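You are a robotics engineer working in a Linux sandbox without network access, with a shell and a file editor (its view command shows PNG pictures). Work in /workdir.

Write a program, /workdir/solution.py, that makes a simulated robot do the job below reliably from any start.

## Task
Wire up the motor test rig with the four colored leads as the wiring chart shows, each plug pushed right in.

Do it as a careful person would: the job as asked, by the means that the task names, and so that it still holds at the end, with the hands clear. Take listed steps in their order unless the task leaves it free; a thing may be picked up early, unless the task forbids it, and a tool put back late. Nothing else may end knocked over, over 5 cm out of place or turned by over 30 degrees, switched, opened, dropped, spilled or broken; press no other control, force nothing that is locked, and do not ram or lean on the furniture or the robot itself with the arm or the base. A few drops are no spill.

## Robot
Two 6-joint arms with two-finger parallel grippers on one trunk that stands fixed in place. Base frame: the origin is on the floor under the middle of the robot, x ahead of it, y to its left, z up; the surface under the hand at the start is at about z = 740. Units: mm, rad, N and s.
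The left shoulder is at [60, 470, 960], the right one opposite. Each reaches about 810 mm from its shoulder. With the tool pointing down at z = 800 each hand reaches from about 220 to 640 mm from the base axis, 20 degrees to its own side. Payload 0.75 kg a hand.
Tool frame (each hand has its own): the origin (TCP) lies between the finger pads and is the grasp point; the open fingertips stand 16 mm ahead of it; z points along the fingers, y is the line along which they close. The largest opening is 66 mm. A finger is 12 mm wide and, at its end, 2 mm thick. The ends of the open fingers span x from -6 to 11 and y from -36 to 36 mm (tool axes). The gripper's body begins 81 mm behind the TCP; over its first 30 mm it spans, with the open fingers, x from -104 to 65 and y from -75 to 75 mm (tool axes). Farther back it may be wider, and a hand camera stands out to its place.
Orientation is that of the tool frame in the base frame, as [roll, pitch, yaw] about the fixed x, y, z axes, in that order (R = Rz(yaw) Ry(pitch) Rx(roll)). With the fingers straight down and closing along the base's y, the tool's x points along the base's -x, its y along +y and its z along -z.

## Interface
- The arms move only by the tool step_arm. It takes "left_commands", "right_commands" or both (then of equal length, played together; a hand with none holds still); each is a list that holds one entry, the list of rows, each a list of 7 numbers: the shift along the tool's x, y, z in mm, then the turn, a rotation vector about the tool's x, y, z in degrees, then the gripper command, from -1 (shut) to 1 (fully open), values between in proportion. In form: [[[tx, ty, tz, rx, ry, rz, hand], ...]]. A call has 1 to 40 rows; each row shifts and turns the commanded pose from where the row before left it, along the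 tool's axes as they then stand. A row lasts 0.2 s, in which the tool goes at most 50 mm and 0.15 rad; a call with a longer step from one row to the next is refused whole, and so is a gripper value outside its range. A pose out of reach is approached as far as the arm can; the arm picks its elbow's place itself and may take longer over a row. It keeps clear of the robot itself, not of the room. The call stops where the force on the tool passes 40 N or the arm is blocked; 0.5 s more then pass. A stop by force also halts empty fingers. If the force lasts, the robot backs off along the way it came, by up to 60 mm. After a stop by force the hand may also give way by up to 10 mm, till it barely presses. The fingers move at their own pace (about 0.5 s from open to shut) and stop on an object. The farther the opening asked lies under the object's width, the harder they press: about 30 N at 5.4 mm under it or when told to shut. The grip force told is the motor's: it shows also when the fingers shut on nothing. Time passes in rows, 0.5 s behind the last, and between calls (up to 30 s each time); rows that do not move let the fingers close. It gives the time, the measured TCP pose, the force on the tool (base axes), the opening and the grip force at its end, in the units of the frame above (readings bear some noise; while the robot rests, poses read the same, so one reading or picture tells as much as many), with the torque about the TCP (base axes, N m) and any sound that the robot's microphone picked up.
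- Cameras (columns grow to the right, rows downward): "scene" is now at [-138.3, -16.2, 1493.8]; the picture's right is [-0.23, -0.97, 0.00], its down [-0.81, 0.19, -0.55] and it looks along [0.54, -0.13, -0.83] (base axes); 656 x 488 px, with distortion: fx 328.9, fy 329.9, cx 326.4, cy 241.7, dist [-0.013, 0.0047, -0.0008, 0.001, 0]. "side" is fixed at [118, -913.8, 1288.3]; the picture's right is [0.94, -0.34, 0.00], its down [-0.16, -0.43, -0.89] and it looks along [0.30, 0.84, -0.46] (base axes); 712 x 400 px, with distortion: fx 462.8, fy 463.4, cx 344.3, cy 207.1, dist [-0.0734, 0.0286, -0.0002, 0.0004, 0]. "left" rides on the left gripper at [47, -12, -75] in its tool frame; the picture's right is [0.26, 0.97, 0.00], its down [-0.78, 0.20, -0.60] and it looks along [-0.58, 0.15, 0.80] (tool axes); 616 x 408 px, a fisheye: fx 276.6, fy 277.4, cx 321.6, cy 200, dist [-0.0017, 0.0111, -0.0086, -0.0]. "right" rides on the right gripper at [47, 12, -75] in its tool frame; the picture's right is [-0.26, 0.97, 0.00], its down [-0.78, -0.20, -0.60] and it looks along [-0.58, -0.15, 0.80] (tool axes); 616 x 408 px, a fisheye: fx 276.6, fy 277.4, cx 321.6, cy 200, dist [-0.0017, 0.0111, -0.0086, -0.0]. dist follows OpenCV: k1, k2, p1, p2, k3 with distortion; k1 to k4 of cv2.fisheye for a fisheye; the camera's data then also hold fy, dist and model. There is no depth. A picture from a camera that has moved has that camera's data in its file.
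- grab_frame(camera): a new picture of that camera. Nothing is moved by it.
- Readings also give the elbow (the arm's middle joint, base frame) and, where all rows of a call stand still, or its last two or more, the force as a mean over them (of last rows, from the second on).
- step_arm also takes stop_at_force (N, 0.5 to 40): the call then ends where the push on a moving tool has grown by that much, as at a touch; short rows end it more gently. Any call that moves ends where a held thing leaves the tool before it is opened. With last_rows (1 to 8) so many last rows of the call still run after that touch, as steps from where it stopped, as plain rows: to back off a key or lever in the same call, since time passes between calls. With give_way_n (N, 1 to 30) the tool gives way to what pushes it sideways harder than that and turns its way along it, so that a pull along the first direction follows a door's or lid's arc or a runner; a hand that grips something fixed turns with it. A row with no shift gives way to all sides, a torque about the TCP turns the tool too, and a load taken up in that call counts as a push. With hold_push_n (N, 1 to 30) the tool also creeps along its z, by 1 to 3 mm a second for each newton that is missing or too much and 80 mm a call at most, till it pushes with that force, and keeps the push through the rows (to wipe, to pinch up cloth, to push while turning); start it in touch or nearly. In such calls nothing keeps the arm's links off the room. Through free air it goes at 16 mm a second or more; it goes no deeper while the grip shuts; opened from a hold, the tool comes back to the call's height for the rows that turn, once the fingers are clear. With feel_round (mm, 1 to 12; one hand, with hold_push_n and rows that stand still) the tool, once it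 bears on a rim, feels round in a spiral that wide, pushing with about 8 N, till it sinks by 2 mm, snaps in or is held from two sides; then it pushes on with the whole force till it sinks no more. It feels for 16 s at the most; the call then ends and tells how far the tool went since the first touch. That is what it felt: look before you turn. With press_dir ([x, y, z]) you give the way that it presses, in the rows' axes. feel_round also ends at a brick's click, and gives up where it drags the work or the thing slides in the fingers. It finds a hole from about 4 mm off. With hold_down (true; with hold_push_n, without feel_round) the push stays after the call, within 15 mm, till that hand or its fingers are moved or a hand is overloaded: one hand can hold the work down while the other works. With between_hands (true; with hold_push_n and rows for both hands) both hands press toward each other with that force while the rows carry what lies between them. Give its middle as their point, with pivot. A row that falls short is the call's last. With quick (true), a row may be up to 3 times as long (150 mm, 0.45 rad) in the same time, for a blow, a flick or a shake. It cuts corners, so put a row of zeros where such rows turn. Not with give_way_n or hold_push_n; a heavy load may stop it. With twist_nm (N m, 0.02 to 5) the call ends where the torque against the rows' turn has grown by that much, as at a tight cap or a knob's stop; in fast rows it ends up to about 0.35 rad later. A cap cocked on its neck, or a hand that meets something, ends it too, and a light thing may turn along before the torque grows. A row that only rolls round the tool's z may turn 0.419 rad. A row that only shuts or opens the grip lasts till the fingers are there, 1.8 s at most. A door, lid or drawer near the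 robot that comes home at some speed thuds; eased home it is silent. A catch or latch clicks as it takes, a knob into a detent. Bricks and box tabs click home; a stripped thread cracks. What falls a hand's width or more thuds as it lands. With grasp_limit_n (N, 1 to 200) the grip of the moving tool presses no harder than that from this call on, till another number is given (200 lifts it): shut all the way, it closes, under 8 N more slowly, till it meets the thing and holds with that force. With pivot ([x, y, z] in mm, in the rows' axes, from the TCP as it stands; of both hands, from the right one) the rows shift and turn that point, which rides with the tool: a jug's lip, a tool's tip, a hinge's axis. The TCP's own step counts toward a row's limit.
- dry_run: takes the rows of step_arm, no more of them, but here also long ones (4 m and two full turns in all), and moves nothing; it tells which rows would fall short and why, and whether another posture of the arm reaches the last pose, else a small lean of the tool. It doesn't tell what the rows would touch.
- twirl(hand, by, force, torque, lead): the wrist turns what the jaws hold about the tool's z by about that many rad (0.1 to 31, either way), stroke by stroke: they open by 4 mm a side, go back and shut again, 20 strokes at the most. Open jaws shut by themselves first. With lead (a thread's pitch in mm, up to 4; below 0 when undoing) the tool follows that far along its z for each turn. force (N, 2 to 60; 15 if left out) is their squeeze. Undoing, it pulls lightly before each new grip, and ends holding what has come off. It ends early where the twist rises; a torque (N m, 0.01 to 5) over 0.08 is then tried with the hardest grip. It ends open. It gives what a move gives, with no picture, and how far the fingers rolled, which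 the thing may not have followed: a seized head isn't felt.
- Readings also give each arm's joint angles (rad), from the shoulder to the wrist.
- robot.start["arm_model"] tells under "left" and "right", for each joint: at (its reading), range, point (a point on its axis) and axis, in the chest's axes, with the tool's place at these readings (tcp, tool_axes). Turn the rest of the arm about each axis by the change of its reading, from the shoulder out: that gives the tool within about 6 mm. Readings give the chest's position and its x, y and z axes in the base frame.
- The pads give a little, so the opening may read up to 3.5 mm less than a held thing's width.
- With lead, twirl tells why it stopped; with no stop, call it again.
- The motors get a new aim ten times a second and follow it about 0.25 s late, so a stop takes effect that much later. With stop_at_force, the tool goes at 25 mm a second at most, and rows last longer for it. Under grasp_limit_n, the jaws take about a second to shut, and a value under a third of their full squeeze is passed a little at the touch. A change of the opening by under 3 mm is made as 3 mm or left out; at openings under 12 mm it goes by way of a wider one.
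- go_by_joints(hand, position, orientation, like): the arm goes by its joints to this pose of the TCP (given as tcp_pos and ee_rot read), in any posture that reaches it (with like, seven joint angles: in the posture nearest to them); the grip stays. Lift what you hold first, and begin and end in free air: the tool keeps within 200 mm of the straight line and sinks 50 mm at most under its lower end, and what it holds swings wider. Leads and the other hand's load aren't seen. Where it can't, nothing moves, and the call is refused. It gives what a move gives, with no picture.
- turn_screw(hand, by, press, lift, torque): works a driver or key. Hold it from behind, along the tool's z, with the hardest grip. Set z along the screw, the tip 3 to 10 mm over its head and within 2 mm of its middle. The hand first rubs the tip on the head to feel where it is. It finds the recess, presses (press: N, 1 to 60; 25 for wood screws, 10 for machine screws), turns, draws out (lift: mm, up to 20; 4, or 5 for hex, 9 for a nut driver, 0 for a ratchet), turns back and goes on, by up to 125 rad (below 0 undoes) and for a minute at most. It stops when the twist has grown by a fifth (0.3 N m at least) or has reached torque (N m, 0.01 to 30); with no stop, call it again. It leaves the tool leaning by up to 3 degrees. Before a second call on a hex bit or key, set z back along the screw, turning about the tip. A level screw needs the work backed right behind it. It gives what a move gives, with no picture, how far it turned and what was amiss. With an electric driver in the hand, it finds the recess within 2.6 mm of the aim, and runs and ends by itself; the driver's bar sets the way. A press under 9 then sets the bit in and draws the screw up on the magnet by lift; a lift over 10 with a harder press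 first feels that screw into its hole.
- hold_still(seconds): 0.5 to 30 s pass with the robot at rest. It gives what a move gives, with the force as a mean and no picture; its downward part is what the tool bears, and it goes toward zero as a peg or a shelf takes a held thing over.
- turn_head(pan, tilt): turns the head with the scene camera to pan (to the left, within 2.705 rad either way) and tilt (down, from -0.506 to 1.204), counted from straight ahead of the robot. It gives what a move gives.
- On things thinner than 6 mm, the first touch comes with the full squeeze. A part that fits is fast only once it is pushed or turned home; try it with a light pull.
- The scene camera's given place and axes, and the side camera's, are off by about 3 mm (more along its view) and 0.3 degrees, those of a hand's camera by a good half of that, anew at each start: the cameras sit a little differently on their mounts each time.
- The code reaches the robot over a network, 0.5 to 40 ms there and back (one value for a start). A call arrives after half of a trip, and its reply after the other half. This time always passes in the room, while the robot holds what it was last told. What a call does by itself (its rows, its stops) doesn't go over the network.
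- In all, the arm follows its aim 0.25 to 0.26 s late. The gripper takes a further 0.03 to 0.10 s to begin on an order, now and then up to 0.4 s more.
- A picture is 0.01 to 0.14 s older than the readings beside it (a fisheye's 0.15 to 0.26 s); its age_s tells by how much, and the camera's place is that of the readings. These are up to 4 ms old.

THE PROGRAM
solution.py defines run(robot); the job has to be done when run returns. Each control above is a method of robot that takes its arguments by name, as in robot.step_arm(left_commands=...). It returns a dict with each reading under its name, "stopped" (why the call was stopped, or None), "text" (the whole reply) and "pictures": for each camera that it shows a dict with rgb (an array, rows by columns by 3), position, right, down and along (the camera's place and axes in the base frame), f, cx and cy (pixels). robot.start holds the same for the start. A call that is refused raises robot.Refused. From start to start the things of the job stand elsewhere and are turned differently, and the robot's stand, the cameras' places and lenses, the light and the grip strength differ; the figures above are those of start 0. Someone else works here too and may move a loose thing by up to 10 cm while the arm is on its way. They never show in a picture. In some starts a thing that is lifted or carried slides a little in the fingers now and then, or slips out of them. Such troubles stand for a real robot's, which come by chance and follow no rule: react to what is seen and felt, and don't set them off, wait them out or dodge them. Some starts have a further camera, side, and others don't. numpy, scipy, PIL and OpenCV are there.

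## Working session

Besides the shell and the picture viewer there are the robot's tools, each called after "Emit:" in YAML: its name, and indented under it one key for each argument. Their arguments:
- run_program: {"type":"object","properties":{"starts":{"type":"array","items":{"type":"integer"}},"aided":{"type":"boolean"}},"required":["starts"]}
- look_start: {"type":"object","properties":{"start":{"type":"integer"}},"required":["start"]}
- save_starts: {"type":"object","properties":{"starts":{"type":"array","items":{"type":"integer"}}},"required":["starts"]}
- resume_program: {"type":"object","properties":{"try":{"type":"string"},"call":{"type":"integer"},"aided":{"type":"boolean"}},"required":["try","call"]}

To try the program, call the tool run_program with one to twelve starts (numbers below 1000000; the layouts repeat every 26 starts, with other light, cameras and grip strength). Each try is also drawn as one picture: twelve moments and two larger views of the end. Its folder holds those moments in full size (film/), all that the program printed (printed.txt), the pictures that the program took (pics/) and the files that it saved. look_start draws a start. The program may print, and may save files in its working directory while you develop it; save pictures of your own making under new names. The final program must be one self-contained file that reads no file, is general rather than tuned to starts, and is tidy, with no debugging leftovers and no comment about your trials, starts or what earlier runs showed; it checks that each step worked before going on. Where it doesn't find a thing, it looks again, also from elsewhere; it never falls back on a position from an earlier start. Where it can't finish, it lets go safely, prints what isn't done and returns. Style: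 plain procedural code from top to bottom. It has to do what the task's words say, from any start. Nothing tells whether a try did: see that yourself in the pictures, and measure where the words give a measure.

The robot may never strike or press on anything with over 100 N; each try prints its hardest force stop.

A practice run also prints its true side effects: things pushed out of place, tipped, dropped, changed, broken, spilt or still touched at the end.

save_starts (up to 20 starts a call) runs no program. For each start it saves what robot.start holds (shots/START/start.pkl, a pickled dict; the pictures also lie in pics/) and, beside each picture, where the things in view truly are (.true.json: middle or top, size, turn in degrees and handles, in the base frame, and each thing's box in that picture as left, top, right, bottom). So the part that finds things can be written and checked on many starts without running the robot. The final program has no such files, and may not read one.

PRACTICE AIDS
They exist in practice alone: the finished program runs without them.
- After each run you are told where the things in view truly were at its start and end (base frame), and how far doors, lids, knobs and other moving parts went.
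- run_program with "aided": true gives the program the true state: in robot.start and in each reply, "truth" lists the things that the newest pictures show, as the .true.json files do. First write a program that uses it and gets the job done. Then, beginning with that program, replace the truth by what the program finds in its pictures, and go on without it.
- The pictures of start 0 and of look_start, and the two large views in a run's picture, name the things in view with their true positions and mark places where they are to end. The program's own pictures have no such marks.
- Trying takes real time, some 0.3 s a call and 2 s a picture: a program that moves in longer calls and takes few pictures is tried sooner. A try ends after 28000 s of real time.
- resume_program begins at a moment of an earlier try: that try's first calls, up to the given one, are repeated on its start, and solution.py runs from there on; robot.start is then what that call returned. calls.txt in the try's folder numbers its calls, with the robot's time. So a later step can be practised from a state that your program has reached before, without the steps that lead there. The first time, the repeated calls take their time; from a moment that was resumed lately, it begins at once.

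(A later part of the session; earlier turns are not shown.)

```bash
cd /workdir && sed -n 1,420p src/d_job.py
```

```text
# ---------------------------------------------------------------- overview

def survey(bot, rig):
    """Looks at the whole table with the hands out of the way; returns the view if it shows the rig."""
    for hand in HANDS:
        park(bot, rig, hand)
    pan = (0.0, 0.15, -0.15)[rig.searches % 3]
    if pan != bot.pan:
        note(bot, bot.robot.turn_head(pan=pan, tilt=0.85))
        bot.pan = pan
    TAG[0] = ('survey', dict(rig.boxes), list(rig.filled))  #D
    view = look(bot, 'scene')
    boxes = {}
    for name in BOXES:
        p, R, share = box_from_above(view, name, rig.boxes.get(name))
        if name in rig.boxes and (share < 0.7 or np.linalg.norm(p - rig.boxes[name][0]) > 8):
            p, R, share = max((p, R, share), box_from_above(view, name), key=lambda found: found[2])
        if name not in rig.boxes or share < 0.7 or np.linalg.norm(p - rig.boxes[name][0]) > 3: print(' box', name, p, round(np.degrees(heading_of(R))), round(share, 2))  #D
        if share < 0.5:
            return None
        boxes[name] = p, R
    rig.boxes, rig.at_first, rig.holds, rig.seen = boxes, rig.at_first or dict(boxes), {}, {}
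    rig.map = map_table(view, rig)
    return view if rig.map else None


def map_table(view, rig):
    """The table before the boxes as the head camera sees it; None if the mat isn't found."""
    for name, low, high in blocks_of(rig):
        hide(view, rig.boxes[name][0] + grid(*zip(low, high)) @ rig.boxes[name][1].T)
    places, colours, seen = top_view(view, np.arange(170, 640, 2.0), np.arange(-600, 600, 2.0), TABLE + PLUG_HALF)
    for name, (p, R) in rig.boxes.items():
        local = (places - p) @ R
        seen &= (local[..., 0] < -10) | (np.abs(local[..., 1]) > BOXES[name]['half'] + 35)
    maps = colour_maps(colours, seen, 2.0)
    mat = cv2.morphologyEx(maps.pop('mat').astype(np.uint8), cv2.MORPH_OPEN, np.ones((9, 9)))
    _, labels, stats, _ = cv2.connectedComponentsWithStats(cv2.morphologyEx(mat, cv2.MORPH_CLOSE, np.ones((17, 17))))
    if len(stats) < 2:
        return None
    hull = cv2.convexHull(cv2.findNonZero((labels == 1 + np.argmax(stats[1:, 4])).astype(np.uint8)))
    on_mat = cv2.fillConvexPoly(np.zeros_like(mat), hull, 1)
    # The lane is a strip of the mat that lies before the loops of the connected leads.
    lane = max(places[on_mat > 0][:, 0].min() + 50, rig.boxes['controller'][0][0] - 215)
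    cables = cable_maps(colours, seen, 2.0)
    return SimpleNamespace(places=places, likeness=maps, cables=cables, lane=lane, eye=view['p'],
                           off_mat=2 * cv2.distanceTransform(1 - on_mat, cv2.DIST_L2, 3), barred=~seen | (on_mat == 0))


def marks_near(places, marks, colour):
    """How many of the marks for a colour lie close to each place."""
    return sum(np.linalg.norm((places - mark)[..., :2], axis=-1) < 25 for other, mark in marks if other == colour)


def loose_plugs(rig, colour):
    """The likeliest loose plugs of a colour in the overview, without those looked for in vain."""
    penalty = 0.45 * ramp(rig.map.off_mat, 0, 6) + marks_near(rig.map.places, rig.in_vain, colour)
    spots = best_spots(rig.map.places, rig.map.likeness[colour], PLUG_SHAPE, len(free_sockets(rig, colour)), penalty)
    for spot in spots:
        spot.mapped_at, spot.crowding = spot.p, crowding(rig, spot)
    return [spot for spot in spots if spot.score > 0.4]


def anchor_of(rig, colour):
    """The place on the table under the rear of the lead's plug that is in, if one is."""
    for socket in rig.wiring[colour]:
        if socket in rig.filled:
            p, R = socket_pose(rig, socket)
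            return p - R @ [40, 0, SOCKET_HEIGHT - PLUG_HALF]
    return None


def near_anchor(rig, colour, places):
    """How surely, from 0 to 1, places on the table lie where the lead comes down from its plug that is in."""
    anchor = anchor_of(rig, colour)
    return 0 if anchor is None else ramp(np.linalg.norm(places - anchor, axis=-1), 110, 60)


def cable_spots(rig, colour, plugs):
    """Places where a lead's cable can be pinched near a loose end, each with its length from the anchor."""
    places, cables, anchor = rig.map.places, rig.map.cables, anchor_of(rig, colour)
    own = ramp(cv2.GaussianBlur(2 * cables[colour] - sum(cables.values()), (0, 0), 1), 0.05, 0.4) * ~rig.map.barred
    points = places[own > 0.5]
    if not len(points):
        return []
    ends = [anchor] if anchor is not None else [plug.p for plug in plugs] or points[:1]
    tree = cKDTree(points)
    gaps, first = tree.query(ends)
    along = np.min(dijkstra(tree.sparse_distance_matrix(tree, 25), indices=first) + gaps[:, None], 0)
    length = np.where(np.isinf(along), cKDTree(ends).query(points)[0], along)[tree.query(places)[1]]
    penalty = 0.3 * covered(rig, places) + marks_near(places, rig.mishaps, colour)
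    for plug in plugs:
        apart = np.linalg.norm(places - plug.p, axis=-1)
        penalty += apart < 42
        if anchor is not None and plug.score > SURE:
            on_tail = (apart < 95) & ((plug.p - places) @ rot_z(plug.heading)[:, 0] > 0.8 * apart)
            length = np.where(on_tail, SLACK - apart, np.minimum(length, SLACK - np.maximum(apart, 110)))
    to_end = length if anchor is None else SLACK - length
    penalty += np.abs(to_end - 55) / 300 + 0.4 * near_anchor(rig, colour, places)
    spots = best_spots(places, own.astype(np.float32), CABLE_SHAPE, 6, penalty)
    for spot in spots:
        spot.length = length[spot.cell]
    return [spot for spot in spots if spot.score > 0.1]


def crowding(rig, plug):
    """The length of cable that lies or hovers where the fingers would close around a plug."""
    near = np.linalg.norm(rig.map.places - plug.p, axis=-1) < 80
    R, sight = rot_z(plug.heading), plug.p - rig.map.eye
    local, inside = (rig.map.places[near] - plug.p) @ R, False
    for height in range(0, 37, 6):
        along, aside, _ = (local + height * sight @ R / sight[2]).T
        inside |= (along > -24 - 0.5 * height) & (along < 12) & (np.abs(aside) < 17)
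    own = (np.abs(local[:, 1]) < 11) & (local[:, 0] < 38)
    return 0.6 * np.sum(sum(rig.map.cables.values())[near] * inside * ~own)


def under_loop(rig, colour, places):
    """How surely, from 0 to 1, places on the table lie under a lead's loop once it is connected."""
    (a, A), (b, B) = (socket_pose(rig, socket) for socket in rig.wiring[colour])
    span, offset = np.linalg.norm(b - a), places - (a + b) / 2
    inside = np.minimum(span / 2 - np.abs(offset @ unit(b - a)), 170 - 0.3 * span + offset @ unit(A[:, 0] + B[:, 0]))
    return ramp(inside, -35, 5)


def covered(rig, places):
    return sum(under_loop(rig, colour, places) for colour in rig.wiring if not free_sockets(rig, colour))


def laying_cost(rig, colour):
    """For each place of the overview, how ill it suits a plug of this colour that is to be taken again."""
    clutter = np.maximum(rig.map.barred, sum(rig.map.cables.values()) - 0.7 * rig.map.cables[colour])
    overhung = covered(rig, rig.map.places) + near_anchor(rig, colour, rig.map.places)
    return 30 * cv2.blur(clutter.astype(np.float32), (35, 35)) + 4 * overhung


def free_places(rig, colour, *near):
    """The best places for laying a plug down near the given points, and their costs."""
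    places, anchor = rig.map.places[::12, ::12].reshape(-1, 3), anchor_of(rig, colour)
    way = sum(np.linalg.norm(places - point, axis=-1) for point in near)
    cost = laying_cost(rig, colour)[::12, ::12].ravel() + (way + np.abs(places[:, 1])) / 150
    if anchor is not None:
        cost += np.maximum(np.linalg.norm(places - anchor, axis=-1) - (LEAD - 75), 0) / 8
    order = np.argsort(cost)[:150]
    return places[order], cost[order]


# ---------------------------------------------------------------- planning

def grasp_pose(plug, tilt, backward=False):
    """The hand's pose with the fingertips on the table, beside the middle of a plug's body."""
    R = tool_axes(plug.heading + np.pi * backward, tilt)
    return plug.p - rot_z(plug.heading) @ [-3 if backward else 9, 0, PLUG_HALF - 1] - R @ HEEL, R


def seat_pose(p, R, tilt, roll):
    """The hand's pose around a plug that is home in the socket at p."""
    T = R @ tool_axes(0, tilt, roll)
    return p - R @ rot([roll, 0, 0]) @ [PLUG_FRONT + 9, 0, PLUG_HALF] - T @ HEEL, T


def strain(arm, rig, poses):
    """A cost for passing close to limits or things; infinite where a pose can't be taken."""
    room = min(leeway(arm, *pose) for pose in poses)
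    if room < 0:
        return np.inf
    gap = min(clearance(rig, *pose) for pose in poses)
    return np.inf if gap < 3 else 3 * ramp(room, 0.25, 0) ** 2 + 8 * ramp(gap, 16, 3) ** 2


def grasp_strain(arm, rig, plug, tilt, backward=False):
    p, R = grasp_pose(plug, tilt, backward)
    return strain(arm, rig, [(p - back * R[:, 2], R) for back in (0, 50, HOVER)] + [(p + 50 * UP, R)])


def possible_holds(bot, rig, hand):
    """The poses in which a hand can press on the controller's heat sink or lid, with their costs."""
    foot, Q = rig.boxes['controller']
    arm, side, holds = bot.arms[hand], HANDS[hand], []
    points = np.vstack([HAND_POINTS[HAND_POINTS[:, 2] < -35], WRIST_POINTS])
    spots = np.vstack([grid([72, 92], [0, 25, 48], [BOXES['controller']['height']]),
                       grid([24], [25, 50, 80], [BOXES['controller']['top']])])
    for (x, y, z), heading, tilt, spin in itertools.product(spots, np.radians(range(-90, 16, 15)),
                                                            (0.3, 0.55, 0.75, 0.9, 1.0), (-1, -0.5, 0, 0.5, 1)):
        T = tool_axes(side * heading, tilt) @ rot_z(spin)
        p = foot + Q @ [x, side * y, z] - T @ [2.5, 0, 17]
        room = min(leeway(arm, p + height * UP, T) for height in (0, -20, 45))
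        gap = clearance(rig, p, T, points) if room > 0.08 else 0
        if gap > 10:
            cost = y / 60 + tilt + 0.3 * abs(spin) + 2 * ramp(room, 0.3, 0.08) ** 2 + 2 * ramp(gap, 30, 10) ** 2
            holds.append(SimpleNamespace(cost=cost, p=p, R=T, body=body_of(arm, p, T)[::2]))
    return sorted(holds, key=lambda hold: hold.cost)


def best_hold(bot, rig, hand, busy_pose, least_gap):
    """The cost of the best hold that keeps clear of the other arm in its pose, and that hold."""
    if hand not in rig.holds:
        rig.holds[hand] = possible_holds(bot, rig, hand)
    busy, best = cKDTree(body_of(bot.arms[OTHER[hand]], *busy_pose)), (np.inf, None)
    for hold in rig.holds[hand]:
        if hold.cost >= best[0]:
            break
        gap = busy.query(hold.body, distance_upper_bound=75)[0].min()
        cost = hold.cost + 4 * ramp(gap, 75, 35) ** 2
        if gap > least_gap and cost < best[0]:
            best = cost, hold
            hold.gap = gap  #D
    return best


def ways_to_plug_in(bot, rig, socket):
    """For each hand and tilt of the fingers that will do at a socket: the cost and the best roll."""
    p, R = socket_pose(rig, socket)
    ways, drift = {}, np.linalg.norm(rig.boxes['controller'][0] - rig.at_first['controller'][0])
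    for hand, tilt in itertools.product(HANDS, (0.25, 0.35, 0.45, 0.55, 0.62)):
        best = np.inf, 0
        for roll in (0, 0.15, -0.15, 0.3, -0.3, 0.45, -0.45):
            home, T = seat_pose(p, R, tilt, roll)
            poses = [(home - back * R[:, 0], T) for back in (0, 40, 88)] + [(p + R @ OVER_SOCKET, T)]
            cost = strain(bot.arms[hand], rig, poses) + 3 * abs(roll) + 6 * abs(tilt - 0.42)
            if socket[0] == 'controller' and cost < best[0]:
                # The controller is light: unheld, it gives way, above all to a push near its ends.
                unheld = (7 if abs(socket_offset(socket)[1]) > 50 else 3) + drift / 4
                cost += min(0.4 * best_hold(bot, rig, OTHER[hand], (home, T), 36)[0], unheld)
            best = min(best, (cost, roll))
        if best[0] < np.inf:
            ways[hand, tilt] = best
    return ways


def make_move(cost, target, hand, tilt, backward, socket=None, roll=0.0, lay_at=None):
    return SimpleNamespace(cost=cost, target=target, hand=hand, tilt=tilt, backward=backward,
                           socket=socket, roll=roll, lay_at=lay_at)


def easiest_grasps(bot, rig, target):
    grasps = sorted((grasp_strain(bot.arms[hand], rig, target, tilt, backward) + 2 * abs(tilt - 0.25) + backward,
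                     hand, tilt, backward)
                    for hand, tilt, backward in itertools.product(HANDS, (0, 0.12, 0.25, 0.4, 0.55), (False, True)))
    return [grasp for grasp in grasps if grasp[0] < np.inf][:4]


def plan_direct(bot, rig, plug, socket, ways):
    """The easiest way to take a plug from where it lies right to a socket; its cost is infinite if there is none."""
    best = make_move(np.inf, plug, None, 0, False)
    for (hand, tilt), (cost, roll) in sorted(ways.items(), key=lambda way: way[1]):
        if cost < best.cost:
            cost += grasp_strain(bot.arms[hand], rig, plug, tilt)
            best = make_move(cost, plug, hand, tilt, False, socket, roll) if cost < best.cost else best
    return best


def plan_relay(bot, rig, colour, plug, socket, ways):
    """The easiest way to lay a plug on a free place from which it can go right to a socket."""
    grasps = easiest_grasps(bot, rig, plug)
    places, cost = free_places(rig, colour, plug.p, socket_pose(rig, socket)[0])

    @functools.cache
    def onward(k, steps):
        laid = SimpleNamespace(p=places[k], heading=np.radians(15 * steps))
        return min(plan_direct(bot, rig, laid, socket, ways).cost, 16)

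    best, least = make_move(np.inf, plug, None, 0, False), np.inf
    for k in range(len(places)):
        if not grasps or cost[k] + grasps[0][0] + min(ways.values())[0] > least:
            break
        # Let go, the plug springs most of the way round to where its cable trails.
        trailing = np.arctan2(*(places[k] - plug.p + 100 * rot_z(plug.heading)[:, 0])[1::-1])
        for heading in np.radians(range(-90, 91, 30)):
            laid = SimpleNamespace(p=places[k], heading=heading)
            bend = wrap(trailing - heading)
            second = np.mean([onward(k, round((heading + 0.6 * bend) / np.radians(15)) + d) for d in (-1, 1)])
            if second < 16 and cost[k] + grasps[0][0] + second < least:
                first, *grasp = min((grasp[0] + grasp_strain(bot.arms[grasp[1]], rig, laid, *grasp[2:]), *grasp[1:])
                                    for grasp in grasps)
                total = cost[k] + first + second + 0.3 * bend ** 2
                if total < least:
                    best, least = make_move(first + second, plug, *grasp, socket, lay_at=laid), total
    return best


def plan_move(bot, rig, colour, plugs, ways):
    """What to do next with a lead: a plug, the hand that takes it and where it goes; None if nothing will do."""
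    pairs = [(plug, socket) for plug in plugs for socket in ways if ways[socket]]
    direct = [plan_direct(bot, rig, plug, socket, ways[socket]) for plug, socket in pairs]

    def burden(plug, socket):
        way = np.linalg.norm(plug.p - socket_pose(rig, socket)[0])
        return way / 100 + 5 * covered(rig, plug.p) + min(plug.crowding / 8, 3) + 4 * ramp(plug.score, 1, 0.6)

    def other_end(plug, socket):
        cost = sum(min(move.cost, 8) + 0.8 * burden(*pair) for pair, move in zip(pairs, direct)
                   if pair[0] is not plug and pair[1] != socket)
        # The lead should neither cross itself nor come to lie over its other plug.
        here = socket_pose(rig, socket)[0][1]
        for other, there in itertools.product(plugs, rig.wiring[colour]):
            if other is not plug and there != socket:
                side = np.sign(other.p[1] - plug.p[1])
                cost += 3 * (side * (socket_pose(rig, there)[0][1] - here) < 0) + 3 * ramp(side * (other.p[1] - here), 50, 20)
        return cost

    best, least, detour = None, np.inf, 3.5 + 2 * rig.relays[colour]
    for (plug, socket), move in sorted(zip(pairs, direct), key=lambda entry: burden(*entry[0])):
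        besides = burden(plug, socket) + other_end(plug, socket) + 6 * marks_near(plug.mapped_at, rig.mishaps, colour)
        if not may_take(rig, colour, plug):
            continue
        if min(ways[socket].values())[0] + detour < min(move.cost, least - besides):
            relay = plan_relay(bot, rig, colour, plug, socket, ways[socket])
            relay.cost += detour
            move = min(move, relay, key=lambda option: option.cost)
        if move.cost + besides < least:
            best, least = move, move.cost + besides
    return best


def may_take(rig, colour, plug):
    """A plug is left alone if taking it has gone wrong twice; if it lies under other leads, tugs come first."""
    lies_free = plug.score > SURE and covered(rig, plug.mapped_at) < 0.95
    return marks_near(plug.mapped_at, rig.mishaps, colour) < 2 and (lies_free or rig.tugs[colour] >= 2)


def plan_tug(bot, rig, colour, plugs):
    """The easiest way to pinch a lead's cable and draw its loose end to a free place; None if there is none."""
    anchor, room = anchor_of(rig, colour), laying_cost(rig, colour).astype(np.float32)
    places = rig.map.places[::10, ::10].reshape(-1, 3)
    socket = np.mean([socket_pose(rig, s)[0] for s in free_sockets(rig, colour)], 0)
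    # The fingers must not catch a lead that is plugged in.
    tied = sum(cable * (other != colour and anchor_of(rig, other) is not None) for other, cable in rig.map.cables.items())
    tied = cv2.dilate(ramp(cv2.blur(tied, (3, 3)), 0.25, 0.5), np.ones((7, 7)))

    def at(image, points):
        return sample(image, (points - rig.map.places[0, 0])[..., 1::-1] / 2).max(0)

    best = None
    for spot in cable_spots(rig, colour, plugs):
        ends = [plug.p - spot.p for plug in plugs if plug.score > SURE or np.linalg.norm(plug.p - spot.p) < 130]
        end = min(ends, key=np.linalg.norm, default=np.zeros(3))
        shift = places - spot.p
        trailing = places + np.linalg.norm(end) * unit(end - shift)
        pushed = ramp(unit(shift) @ unit(end), 0, 1) * ramp(np.linalg.norm(end), 35, 100)
        way = spot.p + np.linspace(0.1, 1, 14)[:, None, None] * shift
        cost = sum(at(room, points[None]) for points in (places, places + end, trailing)) / 2
        cost += 2 * covered(rig, places - shift / 2) + 12 * at(tied, way) + 6 * pushed
        cost += np.abs(np.linalg.norm(shift, axis=1) - 110) / 25 + np.linalg.norm(places - socket, axis=1) / 200
        cost += crowding(rig, spot) / 6 - 8 * spot.score
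        if anchor is not None:
            reach = max(spot.length - 10, np.linalg.norm(spot.p - anchor))
            cost[np.linalg.norm(places - anchor, axis=1) > reach] = np.inf
        for (first, *grasp), k in itertools.product(easiest_grasps(bot, rig, spot), np.argsort(cost)[:25]):
            if first + cost[k] < (best.cost if best else np.inf):
                laid = SimpleNamespace(p=places[k], heading=spot.heading)
                total = first + cost[k] + strain(bot.arms[grasp[0]], rig, [grasp_pose(laid, *grasp[1:])])
                if total < (best.cost if best else np.inf):
                    best = make_move(total, spot, *grasp, lay_at=laid)
    return best


def choose_lead(rig, loose):
    """The lead to go on with: a begun one, or else one that lies near its sockets and will bury no loose plugs."""
    def cost(colour):
        free = free_sockets(rig, colour)
        ways = [np.linalg.norm(plug.p - socket_pose(rig, s)[0]) for plug in loose[colour] for s in free]
        buried = sum(under_loop(rig, colour, np.array([plug.p for plug in plugs])).min()
                     for other, plugs in loose.items() if other != colour and plugs)
        begun = 8 * (len(free) == 1) + 5 * (rig.relays[colour] + rig.tugs[colour] > 0)
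        return np.mean(ways or 600) / 100 + min(buried, 1) - begun + 3 * max(rig.failures[colour] - 2, 0)

    return min(loose, key=cost)


# ---------------------------------------------------------------- taking and laying down

def hover(bot, rig, colour, move, find):
    """Brings the open hand over the move's target; returns the target as it is seen from there, or None."""
    print(' plan', move.hand, move.target.p, round(np.degrees(move.target.heading)), 'tilt', move.tilt, move.backward, move.socket, (move.lay_at.p, round(np.degrees(move.lay_at.heading))) if move.lay_at else move.roll, round(move.cost, 1))  #D
    park(bot, rig, OTHER[move.hand])
    p, R = grasp_pose(move.target, move.tilt, move.backward)
    bot.arms[move.hand].grip = OPEN / 33 - 1
    if not travel(bot, rig, move.hand, p - HOVER * R[:, 2], R):
        return None
    TAG[0] = ('hover' if find is plug_on_table else 'cable', colour, move.target)  #D
    return find(look(bot, move.hand), colour, move.target, 50)


def approach(bot, rig, colour, plugs, sockets):
    """Brings a hand over one of the plugs; returns the move that suits it as it is seen from there."""
    ways = {socket: ways_to_plug_in(bot, rig, socket) for socket in sockets}
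    for _ in range(4):
        move = plan_move(bot, rig, colour, plugs, ways)
        if not move:
            break
        plug, seen = move.target, hover(bot, rig, colour, move, plug_on_table)
        if not seen:
            rig.in_vain.append((colour, plug.mapped_at))
            return None
        as_planned = np.linalg.norm((seen.p - plug.p)[:2]) < 25 and abs(wrap(seen.heading - plug.heading)) < 0.35
        if as_planned and leeway(bot.arms[move.hand], *grasp_pose(seen, move.tilt, move.backward)) > -0.02:
            move.target, move.mapped_at = seen, plug.mapped_at
            return move
        plug.p, plug.heading = np.r_[seen.p[:2], plug.p[2]], seen.heading
    rig.mishaps += [(colour, plug.mapped_at) for plug in plugs]
    return None


def close_in(bot, colour, move, find):
    """Goes down toward the target in two steps and follows it; returns the two views of it, or None."""
    looks = []
    for back in (55, 26):
        p, R = grasp_pose(move.target, move.tilt, move.backward)
        if not settle(bot, move.hand, p - back * R[:, 2], R, 3):
            return None
        TAG[0] = ('near' if find is plug_on_table else 'cable', colour, move.target)  #D
        view = look(bot, move.hand)
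        seen = find(view, colour, move.target, 20)
        if not seen or abs(wrap(seen.heading - move.target.heading)) > 0.5:
            return None
        move.target = seen
        looks.append((view, seen))
    return looks
```

```bash
cd /workdir && sed -n 420,720p src/d_job.py
```

```text
def pinch(bot, move):
    """Sets the fingertips on the table beside the target and shuts them; returns the opening, or None."""
    hand, target = move.hand, move.target
    p, R = grasp_pose(target, move.tilt, move.backward)
    if not touch_down(bot, hand, p, R, 8):
        return None
    # The table's height tells how far along the line of sight the target lies.
    tcp, T = measured(bot, hand)
    height = (tcp + T @ HEEL)[2] + PLUG_HALF
    rise = height - target.p[2]
    target.p = np.r_[(target.p + (rise - 0.4 * np.clip(rise, -6, 6)) * target.sight)[:2], height]
    p, R = grasp_pose(target, move.tilt, move.backward)
    if not (nudge(bot, hand, p + 6 * UP, R) and nudge(bot, hand, p + 3 * UP, R)
            and settle(bot, hand, p + 0.3 * UP, R, (3, 3, 1.6), 4) and set_fingers(bot, hand, 0)):
        return None
    print('   grip', bot.reply[hand + '_opening'], bot.reply[hand + '_gripper_force'], measured(bot, hand)[0] - p, force_on(bot, hand))  #D
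    return bot.reply[hand + '_opening']


def square_up(bot, move):
    """Grips a plug that stands on an edge afresh with the hand rolled, so that it turns flat; returns its axes."""
    hand, middle, (p, R) = move.hand, move.target.p, measured(bot, move.hand)
    axes = level = rot_z(move.target.heading)
    for roll in (0.33, -0.33):
        turn = rot(roll * level[:, 0])
        q, Q = middle + turn @ (p - middle) + 1.5 * UP, turn @ R
        if HELD + 2 < bot.reply[hand + '_opening'] < HELD + 5 and leeway(bot.arms[hand], q, Q) > -0.02:
            axes = turn @ level
            if set_fingers(bot, hand, 18) and all(nudge(bot, hand, q + h * UP, Q, free=h > 0) for h in (5, 3, 0)):
                set_fingers(bot, hand, 0)
            print('   square', roll, bot.reply[hand + '_opening'], measured(bot, hand)[0] - q, force_on(bot, hand))  #D
    return axes


def take(bot, rig, colour, move):
    """Takes the plug under the hand and lifts it; returns its pose in the tool's frame, or None."""
    hand, looks = move.hand, close_in(bot, colour, move, plug_on_table)
    if not looks:
        return None
    others = [other for other in TINT if other != colour or not move.backward]
    cables = cables_in_the_way(looks, others, -move.tilt if move.backward else move.tilt)
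    if any(cables.values()): print('   in the way', {c: n for c, n in cables.items() if n})  #D
    if sum(cables.values()) > (12 if rig.tugs[colour] < 2 else 60):
        rig.in_the_way = max(cables, key=cables.get)
        return None
    if not pinch(bot, move):
        return None
    axes = square_up(bot, move)
    tcp, T = measured(bot, hand)
    if abs(bot.reply[hand + '_opening'] - HELD) > 0.8:
        return None
    if not (nudge(bot, hand, tcp + 50 * UP, T, free=False) and holds_plug(bot, hand)):
        return None
    return (move.target.p - tcp) @ T * [1, 0, 1], T.T @ axes


def let_go(bot, hand):
    """Opens the fingers and draws them clear of the plug."""
    p, R = measured(bot, hand)
    set_fingers(bot, hand, OPEN)
    return nudge(bot, hand, p + 15 * UP - 20 * R[:, 2], R, free=False)


def lay_down(bot, rig, hand, p, R):
    done = travel(bot, rig, hand, p + 50 * UP, R) and touch_down(bot, hand, p, R, 7)
    done = done and nudge(bot, hand, measured(bot, hand)[0] + 2 * UP, R, free=False)
    return let_go(bot, hand) and done


def tug(bot, rig, colour, plugs):
    """Draws a lead by its cable till a plug that can't be taken where it is lies free; True if it was drawn."""
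    move = plan_tug(bot, rig, colour, plugs)
    if not move:
        print('RESULT no tug')  #D
        return False
    mapped_at, hand = move.target.p, move.hand
    move.target = hover(bot, rig, colour, move, cable_on_table)
    drawn = bool(move.target and close_in(bot, colour, move, cable_on_table) and (pinch(bot, move) or 0) > 0.8)
    if drawn:
        p, R = measured(bot, hand)
        way = np.linspace(p, p + move.lay_at.p - mapped_at, 8) + 14 * UP
        drawn = all(nudge(bot, hand, point, R, free=False) and np.linalg.norm(measured(bot, hand)[0] - point) < 11
                    for point in way)
    if bot.arms[hand].grip < -0.9:
        let_go(bot, hand)
    if not drawn:
        rig.mishaps.append((colour, mapped_at))
    print('RESULT tug', drawn)  #D
    return drawn


def draw_along(bot, rig, move):
    """Lifts the lead and carries it along the lane till its other end lies free before the controller's middle."""
    hand, middle = move.hand, rig.boxes['controller'][0][1]
    side = np.sign(socket_pose(rig, move.socket)[0][1] - middle)
    for height, x, tilt in itertools.product((220, 170, 120), rig.map.lane + np.array([30, 60, 0]), (0.4, 0.2, 0.6)):
        y = middle + side * np.sqrt(LEAD ** 2 - (height - 20) ** 2)
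        poses = [(np.array([x, y + part * (measured(bot, hand)[0][1] - y), TABLE + height]),
                  tool_axes(-part * HANDS[hand], tilt)) for part in (0.6, 0)]
        if all(leeway(bot.arms[hand], *pose) > 0.1 for pose in poses):
            print('   draw', height, x, tilt)  #D
            return all(travel(bot, rig, hand, *pose) for pose in poses)
    return True


# ---------------------------------------------------------------- plugging in

# A hand is turned by some degrees from how it reads. So a job has the socket's axes twice:
# as that hand sees them (R) and as it has to move along them (axes).

def note_socket(job, view, hole, R):
    tcp = view['tool'][0]
    job.hole, job.R = tcp + job.axes @ R.T @ (hole - tcp), R


def socket_in(job, view):
    """The pose in which a view of the job's hand should show the socket."""
    tcp = view['tool'][0]
    return tcp + job.R @ job.axes.T @ (job.hole - tcp), job.R


def at_socket(job, p, T):
    """The reading with which the hand has this pose in the socket's frame."""
    return job.hole + job.axes @ p, job.R @ T


def find_socket(bot, rig, job):
    """Looks at the box from above its face and notes where the socket is; returns the view, or None."""
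    name, (p, R) = job.socket[0], socket_pose(rig, job.socket)
    last = rig.seen.get((job.hand, name))
    for aside in (0, 25 * HANDS[job.hand]):
        if not travel(bot, rig, job.hand, p + R @ (OVER_SOCKET + [0, aside, 0]), R @ tool_axes(0, job.tilt, job.roll)):
            return None
        TAG[0] = ('box', job.socket, last or rig.boxes[name])  #D
        view = look(bot, job.hand)
        foot, Q, share = box_from_hand(view, name, *(last or rig.boxes[name]), rig.filled)
        print('   box', job.socket[1], (foot + Q @ socket_offset(job.socket) - p) @ R, np.degrees(rotvec(R.T @ Q)), round(share, 2))  #D
        if share > 0.5:
            if last:   # a push may have shifted the box
                turned = rot_z(heading_of(Q) - heading_of(last[1])) @ R
                rig.boxes[name], rig.holds = (rig.boxes[name][0] + (foot - last[0]) * [1, 1, 0], turned), {}
            rig.seen[job.hand, name], job.axes = (foot, Q), rig.boxes[name][1]
            note_socket(job, view, foot + Q @ socket_offset(job.socket), Q)
            return view
    return None


def pin_place(bot, job):
    """Where the tip of the held plug's pin is in the socket's frame."""
    p, T = measured(bot, job.hand)
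    return (p - job.hole) @ job.axes + T @ (job.held[0] + job.held[1] @ PIN_TIP) @ job.R


def around_pin(job, depth, aside=(0, 0), pitch=0.0, yaw=0.0):
    """The hand's pose in the socket's frame with the pin at this depth, in line or leaning about the mouth."""
    lean = rot([0, pitch, yaw])
    T = lean @ rot_y(-0.03) @ rot([job.roll, 0, 0]) @ job.held[1].T
    return [depth / 2, *aside] + lean[:, 0] * depth / 2 - T @ (job.held[0] + job.held[1] @ PIN_TIP), T


def pin_pose(job, *place, **lean):
    return at_socket(job, *around_pin(job, *place, **lean))


def look_at_pin(bot, job, span, over_mat):
    """Measures the held plug and its socket in one picture; False if either isn't seen."""
    view = look(bot, job.hand)
    LOG[-1]['tag'] = ('socket', job.colour, job.socket, *socket_in(job, view), job.held, span)  #D
    plug_share = 1
    if over_mat or job.colour != 'black':   # before a dark box, a black plug's outline isn't sure
        job.held, plug_share = plug_in_hand(view, job.colour, job.held)
    tcp, T = view['tool']
    plug = tcp + T @ job.held[0], T @ job.held[1]
    hole, R, share = socket_from_hand(view, job.socket, *socket_in(job, view), plug, span)
    moved = (hole - socket_in(job, view)[0]) @ R  #D
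    if share > 0.55:
        note_socket(job, view, hole, R)
    print('   socket moved', moved, round(share, 2), 'tip', job.held[0] + job.held[1] @ PIN_TIP, round(plug_share, 2), 'at', pin_place(bot, job))  #D
    return share > 0.55 and plug_share > 0.4 and holds_plug(bot, job.hand)


def has_room(bot, rig, job, depth):
    """Whether the hand can hold the pin at this depth; the rig is known as the head camera sees it."""
    p, T = around_pin(job, depth)
    hole, R = socket_pose(rig, job.socket)
    return leeway(bot.arms[job.hand], *at_socket(job, p, T)) > -0.05 and clearance(rig, hole + R @ p, R @ T) > 0


def line_up(bot, rig, job, stage):
    """Brings the pin close before the hole in three stages with a look at each; a failed look goes one back."""
    for attempt in range(7):
        depth, span = ((-70, 14), (-22, 6), (-8, 3))[stage]
        # From afar, the socket shows between the fingers only with the hand a little to the side.
        aside = job.aim + [HANDS[job.hand] * (depth + 8) * (0.22, 0.22, 0.36, 0.08)[attempt % 4], 0]
        if not (has_room(bot, rig, job, depth) and has_room(bot, rig, job, 12)):
            print('   strained')  #D
            return False
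        if not all(nudge(bot, job.hand, *pin_pose(job, depth - back, aside)) for back in (6, 0)):
            return False
        seen = look_at_pin(bot, job, span, stage == 0)
        if not holds_plug(bot, job.hand) or seen and stage == 2:
            return seen
        stage = stage + 1 if seen else max(stage - 1, 0)
    return False


def rock(bot, job, push):
    """Pushes or pulls the plug while the hand rocks about the pin, so that the pin doesn't bind."""
    depth = pin_place(bot, job)[0]
    sway = (0.07 if depth < 9 else 0.045) * np.sin(np.linspace(0, 2 * np.pi, 13))
    done = press_through(bot, job.hand, [pin_pose(job, depth, job.aim, a, job.yaw) for a in sway], push * job.axes[:, 0])
    job.aim = np.clip((job.aim + pin_place(bot, job)[1:]) / 2, (-10, -1.2), (10, 1.2))
    print('     push', push, pin_place(bot, job), force_on(bot, job.hand) @ job.R, truth(bot, job))  #D
    return done


def ease_off(bot, hand):
    send(bot, hand, [pressing(bot.arms[hand], *measured(bot, hand), np.zeros(3))])


def feed_pin(bot, job):
    """Feeds the pin gently into the hole; False if it meets the box's face instead."""
    hand = job.hand
    for depth in (-5.5, -4.6, -4, -3.4, -2.8, -2.2):
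        if not nudge(bot, hand, *pin_pose(job, depth, job.aim)):
            return False
        miss = np.linalg.norm(pin_place(bot, job)[1:] - job.aim)
        if depth > -5 and miss < 0.7:
            break
    if miss > 2.5:
        print('     off aim', pin_place(bot, job))  #D
        return False
    note(bot, bot.robot.hold_still(seconds=0.5))
    rest = force_on(bot, hand)
    trace = [str(pin_place(bot, job))]  #D
    for depth in np.arange(1.5, 14, 2):
        if not nudge(bot, hand, *pin_pose(job, depth, job.aim), free=False, still=2):
            return False
        trace.append('%.1f:%.0f' % (pin_place(bot, job)[0], (force_on(bot, hand) - rest) @ job.R[:, 0]))  #D
        if (rest - force_on(bot, hand)) @ job.axes[:, 0] > 4.5 and pin_place(bot, job)[0] < depth - 1.5:
            break
    print('     in', job.aim, ' '.join(trace), pin_place(bot, job), truth(bot, job))  #D
    first = pin_place(bot, job)[0]
    inside = min(first + 3.5, 8.5)
    for push in (5, 7, 7, 9, 9):
        if first < -3 or pin_place(bot, job)[0] > inside or not rock(bot, job, push):
            break
    return pin_place(bot, job)[0] > inside


def draw_back(bot, job):
    now, *aside = pin_place(bot, job)
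    for depth in (now, now - 4, now - 9, min(now - 12, -22)):
        nudge(bot, job.hand, *pin_pose(job, depth, aside, yaw=job.yaw), free=False)


def hold_controller(bot, rig, job):
    """Presses with the other hand's shut fingers on top of the controller, if it can; returns the hold."""
    hand, (p, T) = OTHER[job.hand], measured(bot, job.hand)
    arm, hold = bot.arms[hand], best_hold(bot, rig, hand, (p + 8 * job.axes[:, 0], T), 29)[1]
    if hold:
        arm.grip = -0.9
        if travel(bot, rig, hand, hold.p + 45 * UP, hold.R) and touch_down(bot, hand, hold.p, hold.R, 16):
            for force in (12, 21):
                send(bot, hand, [pressing(arm, *measured(bot, hand), -force * UP)], still=2, step=5)
        print('   hold', round(hold.cost, 1), round(min(hold.gap, 99)), measured(bot, hand)[0] - hold.p, force_on(bot, hand), round(np.arccos(-hold.R[2, 2]), 2))  #D
    return hold


def push_home(bot, job, box_held):
    """Pushes the plug, harder whenever it sticks, till it snaps or the box gives way; True if it snapped."""
    push, catch = 7, np.inf
    for _ in range(18):
        depth = pin_place(bot, job)[0]
        if push >= 9 and catch == np.inf:
            catch = np.clip(depth + 1, 12, 17)
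        slide = max(depth - catch, 0)
        if not box_held and push >= 9:   # a sliding box turns away from the push
            job.yaw = -np.sign(socket_offset(job.socket)[1]) * (0.009 + 0.008 * slide)
        if bot.snaps > job.snaps or slide > 12 or push > 25 or not rock(bot, job, push):
            break
        push += 2 * (pin_place(bot, job)[0] < depth + 1)
    ease_off(bot, job.hand)
    return bot.snaps > job.snaps


def pull_out(bot, job):
    """Rocks a plug back out of its socket; False if it stays in."""
    outside, pops = pin_place(bot, job)[0] - 8, bot.pops
    for pull in (5, 7, 9, 9, 11, 11, 11, 13):
        if not (holds_plug(bot, job.hand) and rock(bot, job, -pull)):
            break
        if pin_place(bot, job)[0] < outside:
            draw_back(bot, job)
            bot.pops = pops
            return True
    ease_off(bot, job.hand)
    return False
```

```bash
cd /workdir && sed -n 720,980p src/d_job.py
```

```text
def seat_plug(bot, rig, job):
    """Pushes a plug whose pin has entered home, or else takes it out again; True if it is left in."""
    hold = job.socket[0] == 'controller' and bot.snaps == job.snaps and hold_controller(bot, rig, job)
    left_in = push_home(bot, job, bool(hold)) or not pull_out(bot, job)
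    if hold:
        nudge(bot, OTHER[job.hand], hold.p + 45 * UP, hold.R, free=False)
        park(bot, rig, OTHER[job.hand])
    return left_in


def make_job(bot, colour, socket, hand, tilt, roll, held=None):
    return SimpleNamespace(colour=colour, socket=socket, hand=hand, tilt=tilt, roll=roll, held=held,
                           hole=None, R=None, axes=None, aim=np.zeros(2), yaw=0.0, snaps=bot.snaps)


def face_socket(bot, rig, job):
    """Finds the socket from above and lowers the held plug before it."""
    if not (find_socket(bot, rig, job) and holds_plug(bot, job.hand)):
        return False
    p, T = pin_pose(job, -80, (-14 * HANDS[job.hand], 0))
    return send(bot, job.hand, [(p + 70 * UP, T), (p, T)])


def plug_in(bot, rig, job):
    """Carries the held plug to its socket and pushes it home; True if it is left in."""
    aims, stage, pushes = [(0, 0), (0, 0.6), (0, -0.6), (0, 0), (0.8, 0.2), (-0.8, 0.2), (0, 1.2), (0, -1.2)], 0, 0
    while aims and pushes < 2:
        job.aim, job.yaw = np.array(aims[0], float), 0.0
        if stage == 0 and not face_socket(bot, rig, job):
            return False
        if not line_up(bot, rig, job, stage):
            draw_back(bot, job)
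            return False
        if not feed_pin(bot, job):
            draw_back(bot, job)
            aims = aims[1:]
            stage = 0 if len(aims) % 3 == 2 else 2
        elif seat_plug(bot, rig, job):
            return True
        else:
            stage, pushes = 0, pushes + 1
    return False


def release(bot, rig, job, left_in):
    """Lets go of a plug in its socket and checks it, or else lays it down; True if it is home."""
    if not left_in:
        print('RESULT not in', holds_plug(bot, job.hand))  #D
        hole, R = socket_pose(rig, job.socket)
        places = [SimpleNamespace(p=p, heading=heading_of(R)) for p in free_places(rig, job.colour, hole, hole)[0]]
        place = min(places[:40], key=lambda place: max(grasp_strain(bot.arms[job.hand], rig, place, job.tilt), 2))
        if holds_plug(bot, job.hand):
            lay_down(bot, rig, job.hand, *grasp_pose(place, job.tilt))
        else:
            let_go(bot, job.hand)
        return False
    rig.filled.append(job.socket)
    let_go(bot, job.hand)
    gap, share = gap_of(bot, rig, job)
    home = bot.snaps > job.snaps and not stands_out(gap, share)
    if not home:
        rig.doubts.append(job.socket)
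    print('RESULT', 'in' if home else 'doubt', job.socket[1])  #D
    return home


def gap_of(bot, rig, job):
    """How far the plug stands out of its socket, and how well it is seen."""
    view = find_socket(bot, rig, job)
    if not view:
        return np.inf, 0
    TAG[0] = LOG[-1]['tag'] = ('check', job.colour, job.socket, rig.boxes[job.socket[0]])  #D
    gap, share = gap_at_socket(view, job.colour, *socket_in(job, view))
    print('   check', job.socket[1], 'gap', round(gap, 1), round(share, 2))  #D
    return gap, share


def take_again(bot, job, gap):
    """Grips a plug that stands out of its socket by gap; True if it is held."""
    middle = np.array([-gap - PLUG_FRONT, 0, 0])
    p, T = seat_pose(np.array([-gap, 0, 0]), np.eye(3), job.tilt, job.roll)
    if not settle(bot, job.hand, *at_socket(job, p - 40 * T[:, 2], T), 3):
        return False
    view = look(bot, job.hand)
    hole, R = socket_in(job, view)
    LOG[-1]['tag'] = ('again', job.colour, job.socket, hole, R, (hole + R @ middle, R))  #D
    hole, R, share = socket_from_hand(view, job.socket, hole, R, (hole + R @ middle, R), 8)
    print('   again', round(share, 2))  #D
    if share < 0.3:
        return False
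    note_socket(job, view, hole, R)
    if all(settle(bot, job.hand, *at_socket(job, p - back * T[:, 2], T)) for back in (18, 0)):
        set_fingers(bot, job.hand, 0)
    job.held = (middle - p) @ T, T.T
    job.aim = pin_place(bot, job)[1:]
    return holds_plug(bot, job.hand)


def look_at_plug(bot, rig, socket):
    """Looks at a plug that is in, from up to three sides; returns a job for it, its gap and how well it is seen."""
    colour = next(colour for colour in rig.wiring if socket in rig.wiring[colour])
    rig.filled.remove(socket)
    ways = sorted(ways_to_plug_in(bot, rig, socket).items(), key=lambda way: way[1])
    rig.filled.append(socket)
    job, gap, share = None, np.inf, 0
    for (hand, tilt), (_, roll) in ways[:3]:
        park(bot, rig, OTHER[hand])
        bot.arms[hand].grip = OPEN / 33 - 1
        job = make_job(bot, colour, socket, hand, tilt, roll)
        gap, share = gap_of(bot, rig, job)
        if share > 0.35:
            break
    return job, gap, share


def stands_out(gap, share):
    return gap > 3.5 and share > 0.6


def inspect(bot, rig, socket):
    """Looks closely at a plug that is in doubt and, unless it is home, puts it in afresh; True if it is home."""
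    job, gap, share = look_at_plug(bot, rig, socket)
    if gap == np.inf:
        rig.doubts.append(socket)
        return False
    # Before its black disc, a black plug can't be seen to be home.
    if share > 0.35 and gap < 2.5 and job.colour != 'black':
        return True
    rig.filled.remove(socket)
    if share <= 0.35 or gap > 11:
        return False
    if not take_again(bot, job, gap):
        return release(bot, rig, job, True)
    return release(bot, rig, job, not pull_out(bot, job) or plug_in(bot, rig, job))


# ---------------------------------------------------------------- the job

def move_a_plug(bot, rig, colour, plugs):
    """Puts one of a lead's plugs into a socket, or lays it where that can be done from; True if it worked."""
    sockets = free_sockets(rig, colour)
    way, farthest = max((np.linalg.norm(plug.p - socket_pose(rig, s)[0]), s) for plug in plugs for s in sockets)
    # A lead from afar goes to its farthest socket first, which draws its other end along.
    from_afar = len(sockets) == 2 and way > LEAD + 35
    move = approach(bot, rig, colour, plugs, [farthest] if from_afar else sockets)
    if not move:
        print('RESULT no approach')  #D
        return False
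    held = take(bot, rig, colour, move)
    if not held:
        print('RESULT not taken')  #D
        rig.mishaps.append((colour, move.mapped_at))
        if bot.arms[move.hand].grip < -0.9:
            let_go(bot, move.hand)
        return False
    if move.lay_at:
        print('RESULT relay')  #D
        rig.relays[colour] += 1
        return lay_down(bot, rig, move.hand, *grasp_pose(move.lay_at, move.tilt, move.backward))
    job = make_job(bot, colour, move.socket, move.hand, move.tilt, move.roll, held)
    left_in = (not from_afar or draw_along(bot, rig, move)) and plug_in(bot, rig, job)
    if left_in:
        rig.relays[colour] = rig.tugs[colour] = 0
    return release(bot, rig, job, left_in)


def advance_a_lead(bot, rig):
    """Takes the next step with one of the leads that aren't connected yet."""
    loose = {colour: loose_plugs(rig, colour) for colour in rig.wiring if free_sockets(rig, colour)}
    colour = rig.in_the_way if rig.in_the_way in loose else choose_lead(rig, loose)
    rig.in_the_way, filled = None, len(rig.filled)
    print('==', colour, round(bot.reply['t']), [(s.p[:2], round(np.degrees(s.heading)), round(float(s.score), 2)) for s in loose[colour]])  #D
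    if any(may_take(rig, colour, plug) for plug in loose[colour]):
        worked = changed = move_a_plug(bot, rig, colour, loose[colour])
    elif not loose[colour] and rig.searches % 2 == 0:
        rig.searches += 1
        return
    else:
        worked = tug(bot, rig, colour, loose[colour])
        rig.tugs[colour] += 1
        rig.searches += rig.searches % 2
        changed = worked or rig.tugs[colour] % 3 == 0
    rig.failures[colour] += not worked
    stirred = list(TINT) if len(rig.filled) > filled else [colour] * changed
    rig.in_vain = [mark for mark in rig.in_vain if mark[0] not in stirred]
    rig.mishaps = [mark for mark in rig.mishaps if mark[0] not in stirred]


def wire_up(bot, rig):
    """Works till every plug is in and has been heard or seen to be home; True if it got there."""
    for _ in range(60):
        view = survey(bot, rig)
        rig.wiring = rig.wiring or (view and read_chart(view, rig))
        if not (view and rig.wiring):
            rig.searches += 1
        elif rig.doubts:
            print('== inspect', rig.doubts[0], round(bot.reply['t']))  #D
            socket = rig.doubts.pop(0)
            rig.inspections[socket] += 1
            if rig.inspections[socket] > 4:
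                rig.doubts.append(socket)
                return False
            inspect(bot, rig, socket)
        elif len(rig.filled) < len(SOCKETS):
            advance_a_lead(bot, rig)
            if sum(rig.failures.values()) > 11: break  #D
        elif bot.pops:   # some plug has come loose since it snapped
            rig.doubts, bot.pops = list(SOCKETS), 0
        else:
            print('== final', round(bot.reply['t']))  #D
            rig.doubts = [socket for socket in SOCKETS if stands_out(*look_at_plug(bot, rig, socket)[1:])]
            if not (rig.doubts or bot.pops):
                return True
    return False


def truth(bot, job):  #D
    tcp, T = np.array(bot.reply[job.hand + '_tcp_pos']), bot.reply.get('truth', [])  #D
    P = [x for x in T if x['name'] == job.colour + ' plug' and np.linalg.norm(x['centre'] - tcp) < 40]  #D
    B = [x for x in T if x['name'] == {'supply': 'bench supply', 'controller': 'speed controller', 'motor': 'motor stand'}[job.socket[0]]]  #D
    if not P: return ''  #D
    P = P[0]; yaw = (P['yaw'] + 180) % 180 - 90; tilt = P['tilt'] - 90  #D
    if not B: return 'T ? %s %d %d' % (np.array(P['centre'], int), yaw, tilt)  #D
    B = B[0]; Q = rot_z(np.radians(B['yaw'] + 90))  #D
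    hole = np.array([*B['centre'][:2], 740.]) - (59.5 if job.socket[0] == 'supply' else 65) * Q[:, 0] + Q @ socket_offset(job.socket)  #D
    return 'T %s y%d p%d box%s%d' % ((P['centre'] + rot_z(np.radians(yaw)) @ rot_y(-np.radians(tilt)) @ [30, 0, 0] - hole) @ Q, yaw - B['yaw'] - 90, tilt, np.array(B['centre'][:2], int), B['yaw'] + 90)  #D
  #D
  #D
def run(robot):
    bot = SimpleNamespace(robot=robot, reply=robot.start, pan=None, snaps=0, pops=0,
                          arms={hand: make_arm(robot.start, hand) for hand in HANDS})
    for hand, arm in bot.arms.items():
        arm.command = measured(bot, hand)
        arm.camera = camera_mount(bot, hand, robot.start['pictures'][hand])
    rig = SimpleNamespace(boxes={}, at_first={}, seen={}, map=None, holds={}, wiring=None, filled=[], doubts=[],
                          searches=0, in_the_way=None, in_vain=[], mishaps=[], relays=Counter(), tugs=Counter(),
                          failures=Counter(), inspections=Counter())
    try:
        done = wire_up(bot, rig)
    except robot.Refused as refusal:
        print('The robot refused a move:', refusal)
        done = False
    for hand in HANDS:
        if holds_plug(bot, hand):
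            let_go(bot, hand)
        park(bot, rig, hand)
    if done:
        print('All eight plugs are home.')
    elif not rig.wiring:
        print('Not done: the rig or its chart was not found.')
    else:
        left = [' '.join(s) for s in SOCKETS if s not in rig.filled or s in rig.doubts]
        print('Not done:', ', '.join(left) or 'the last check of the plugs')
```

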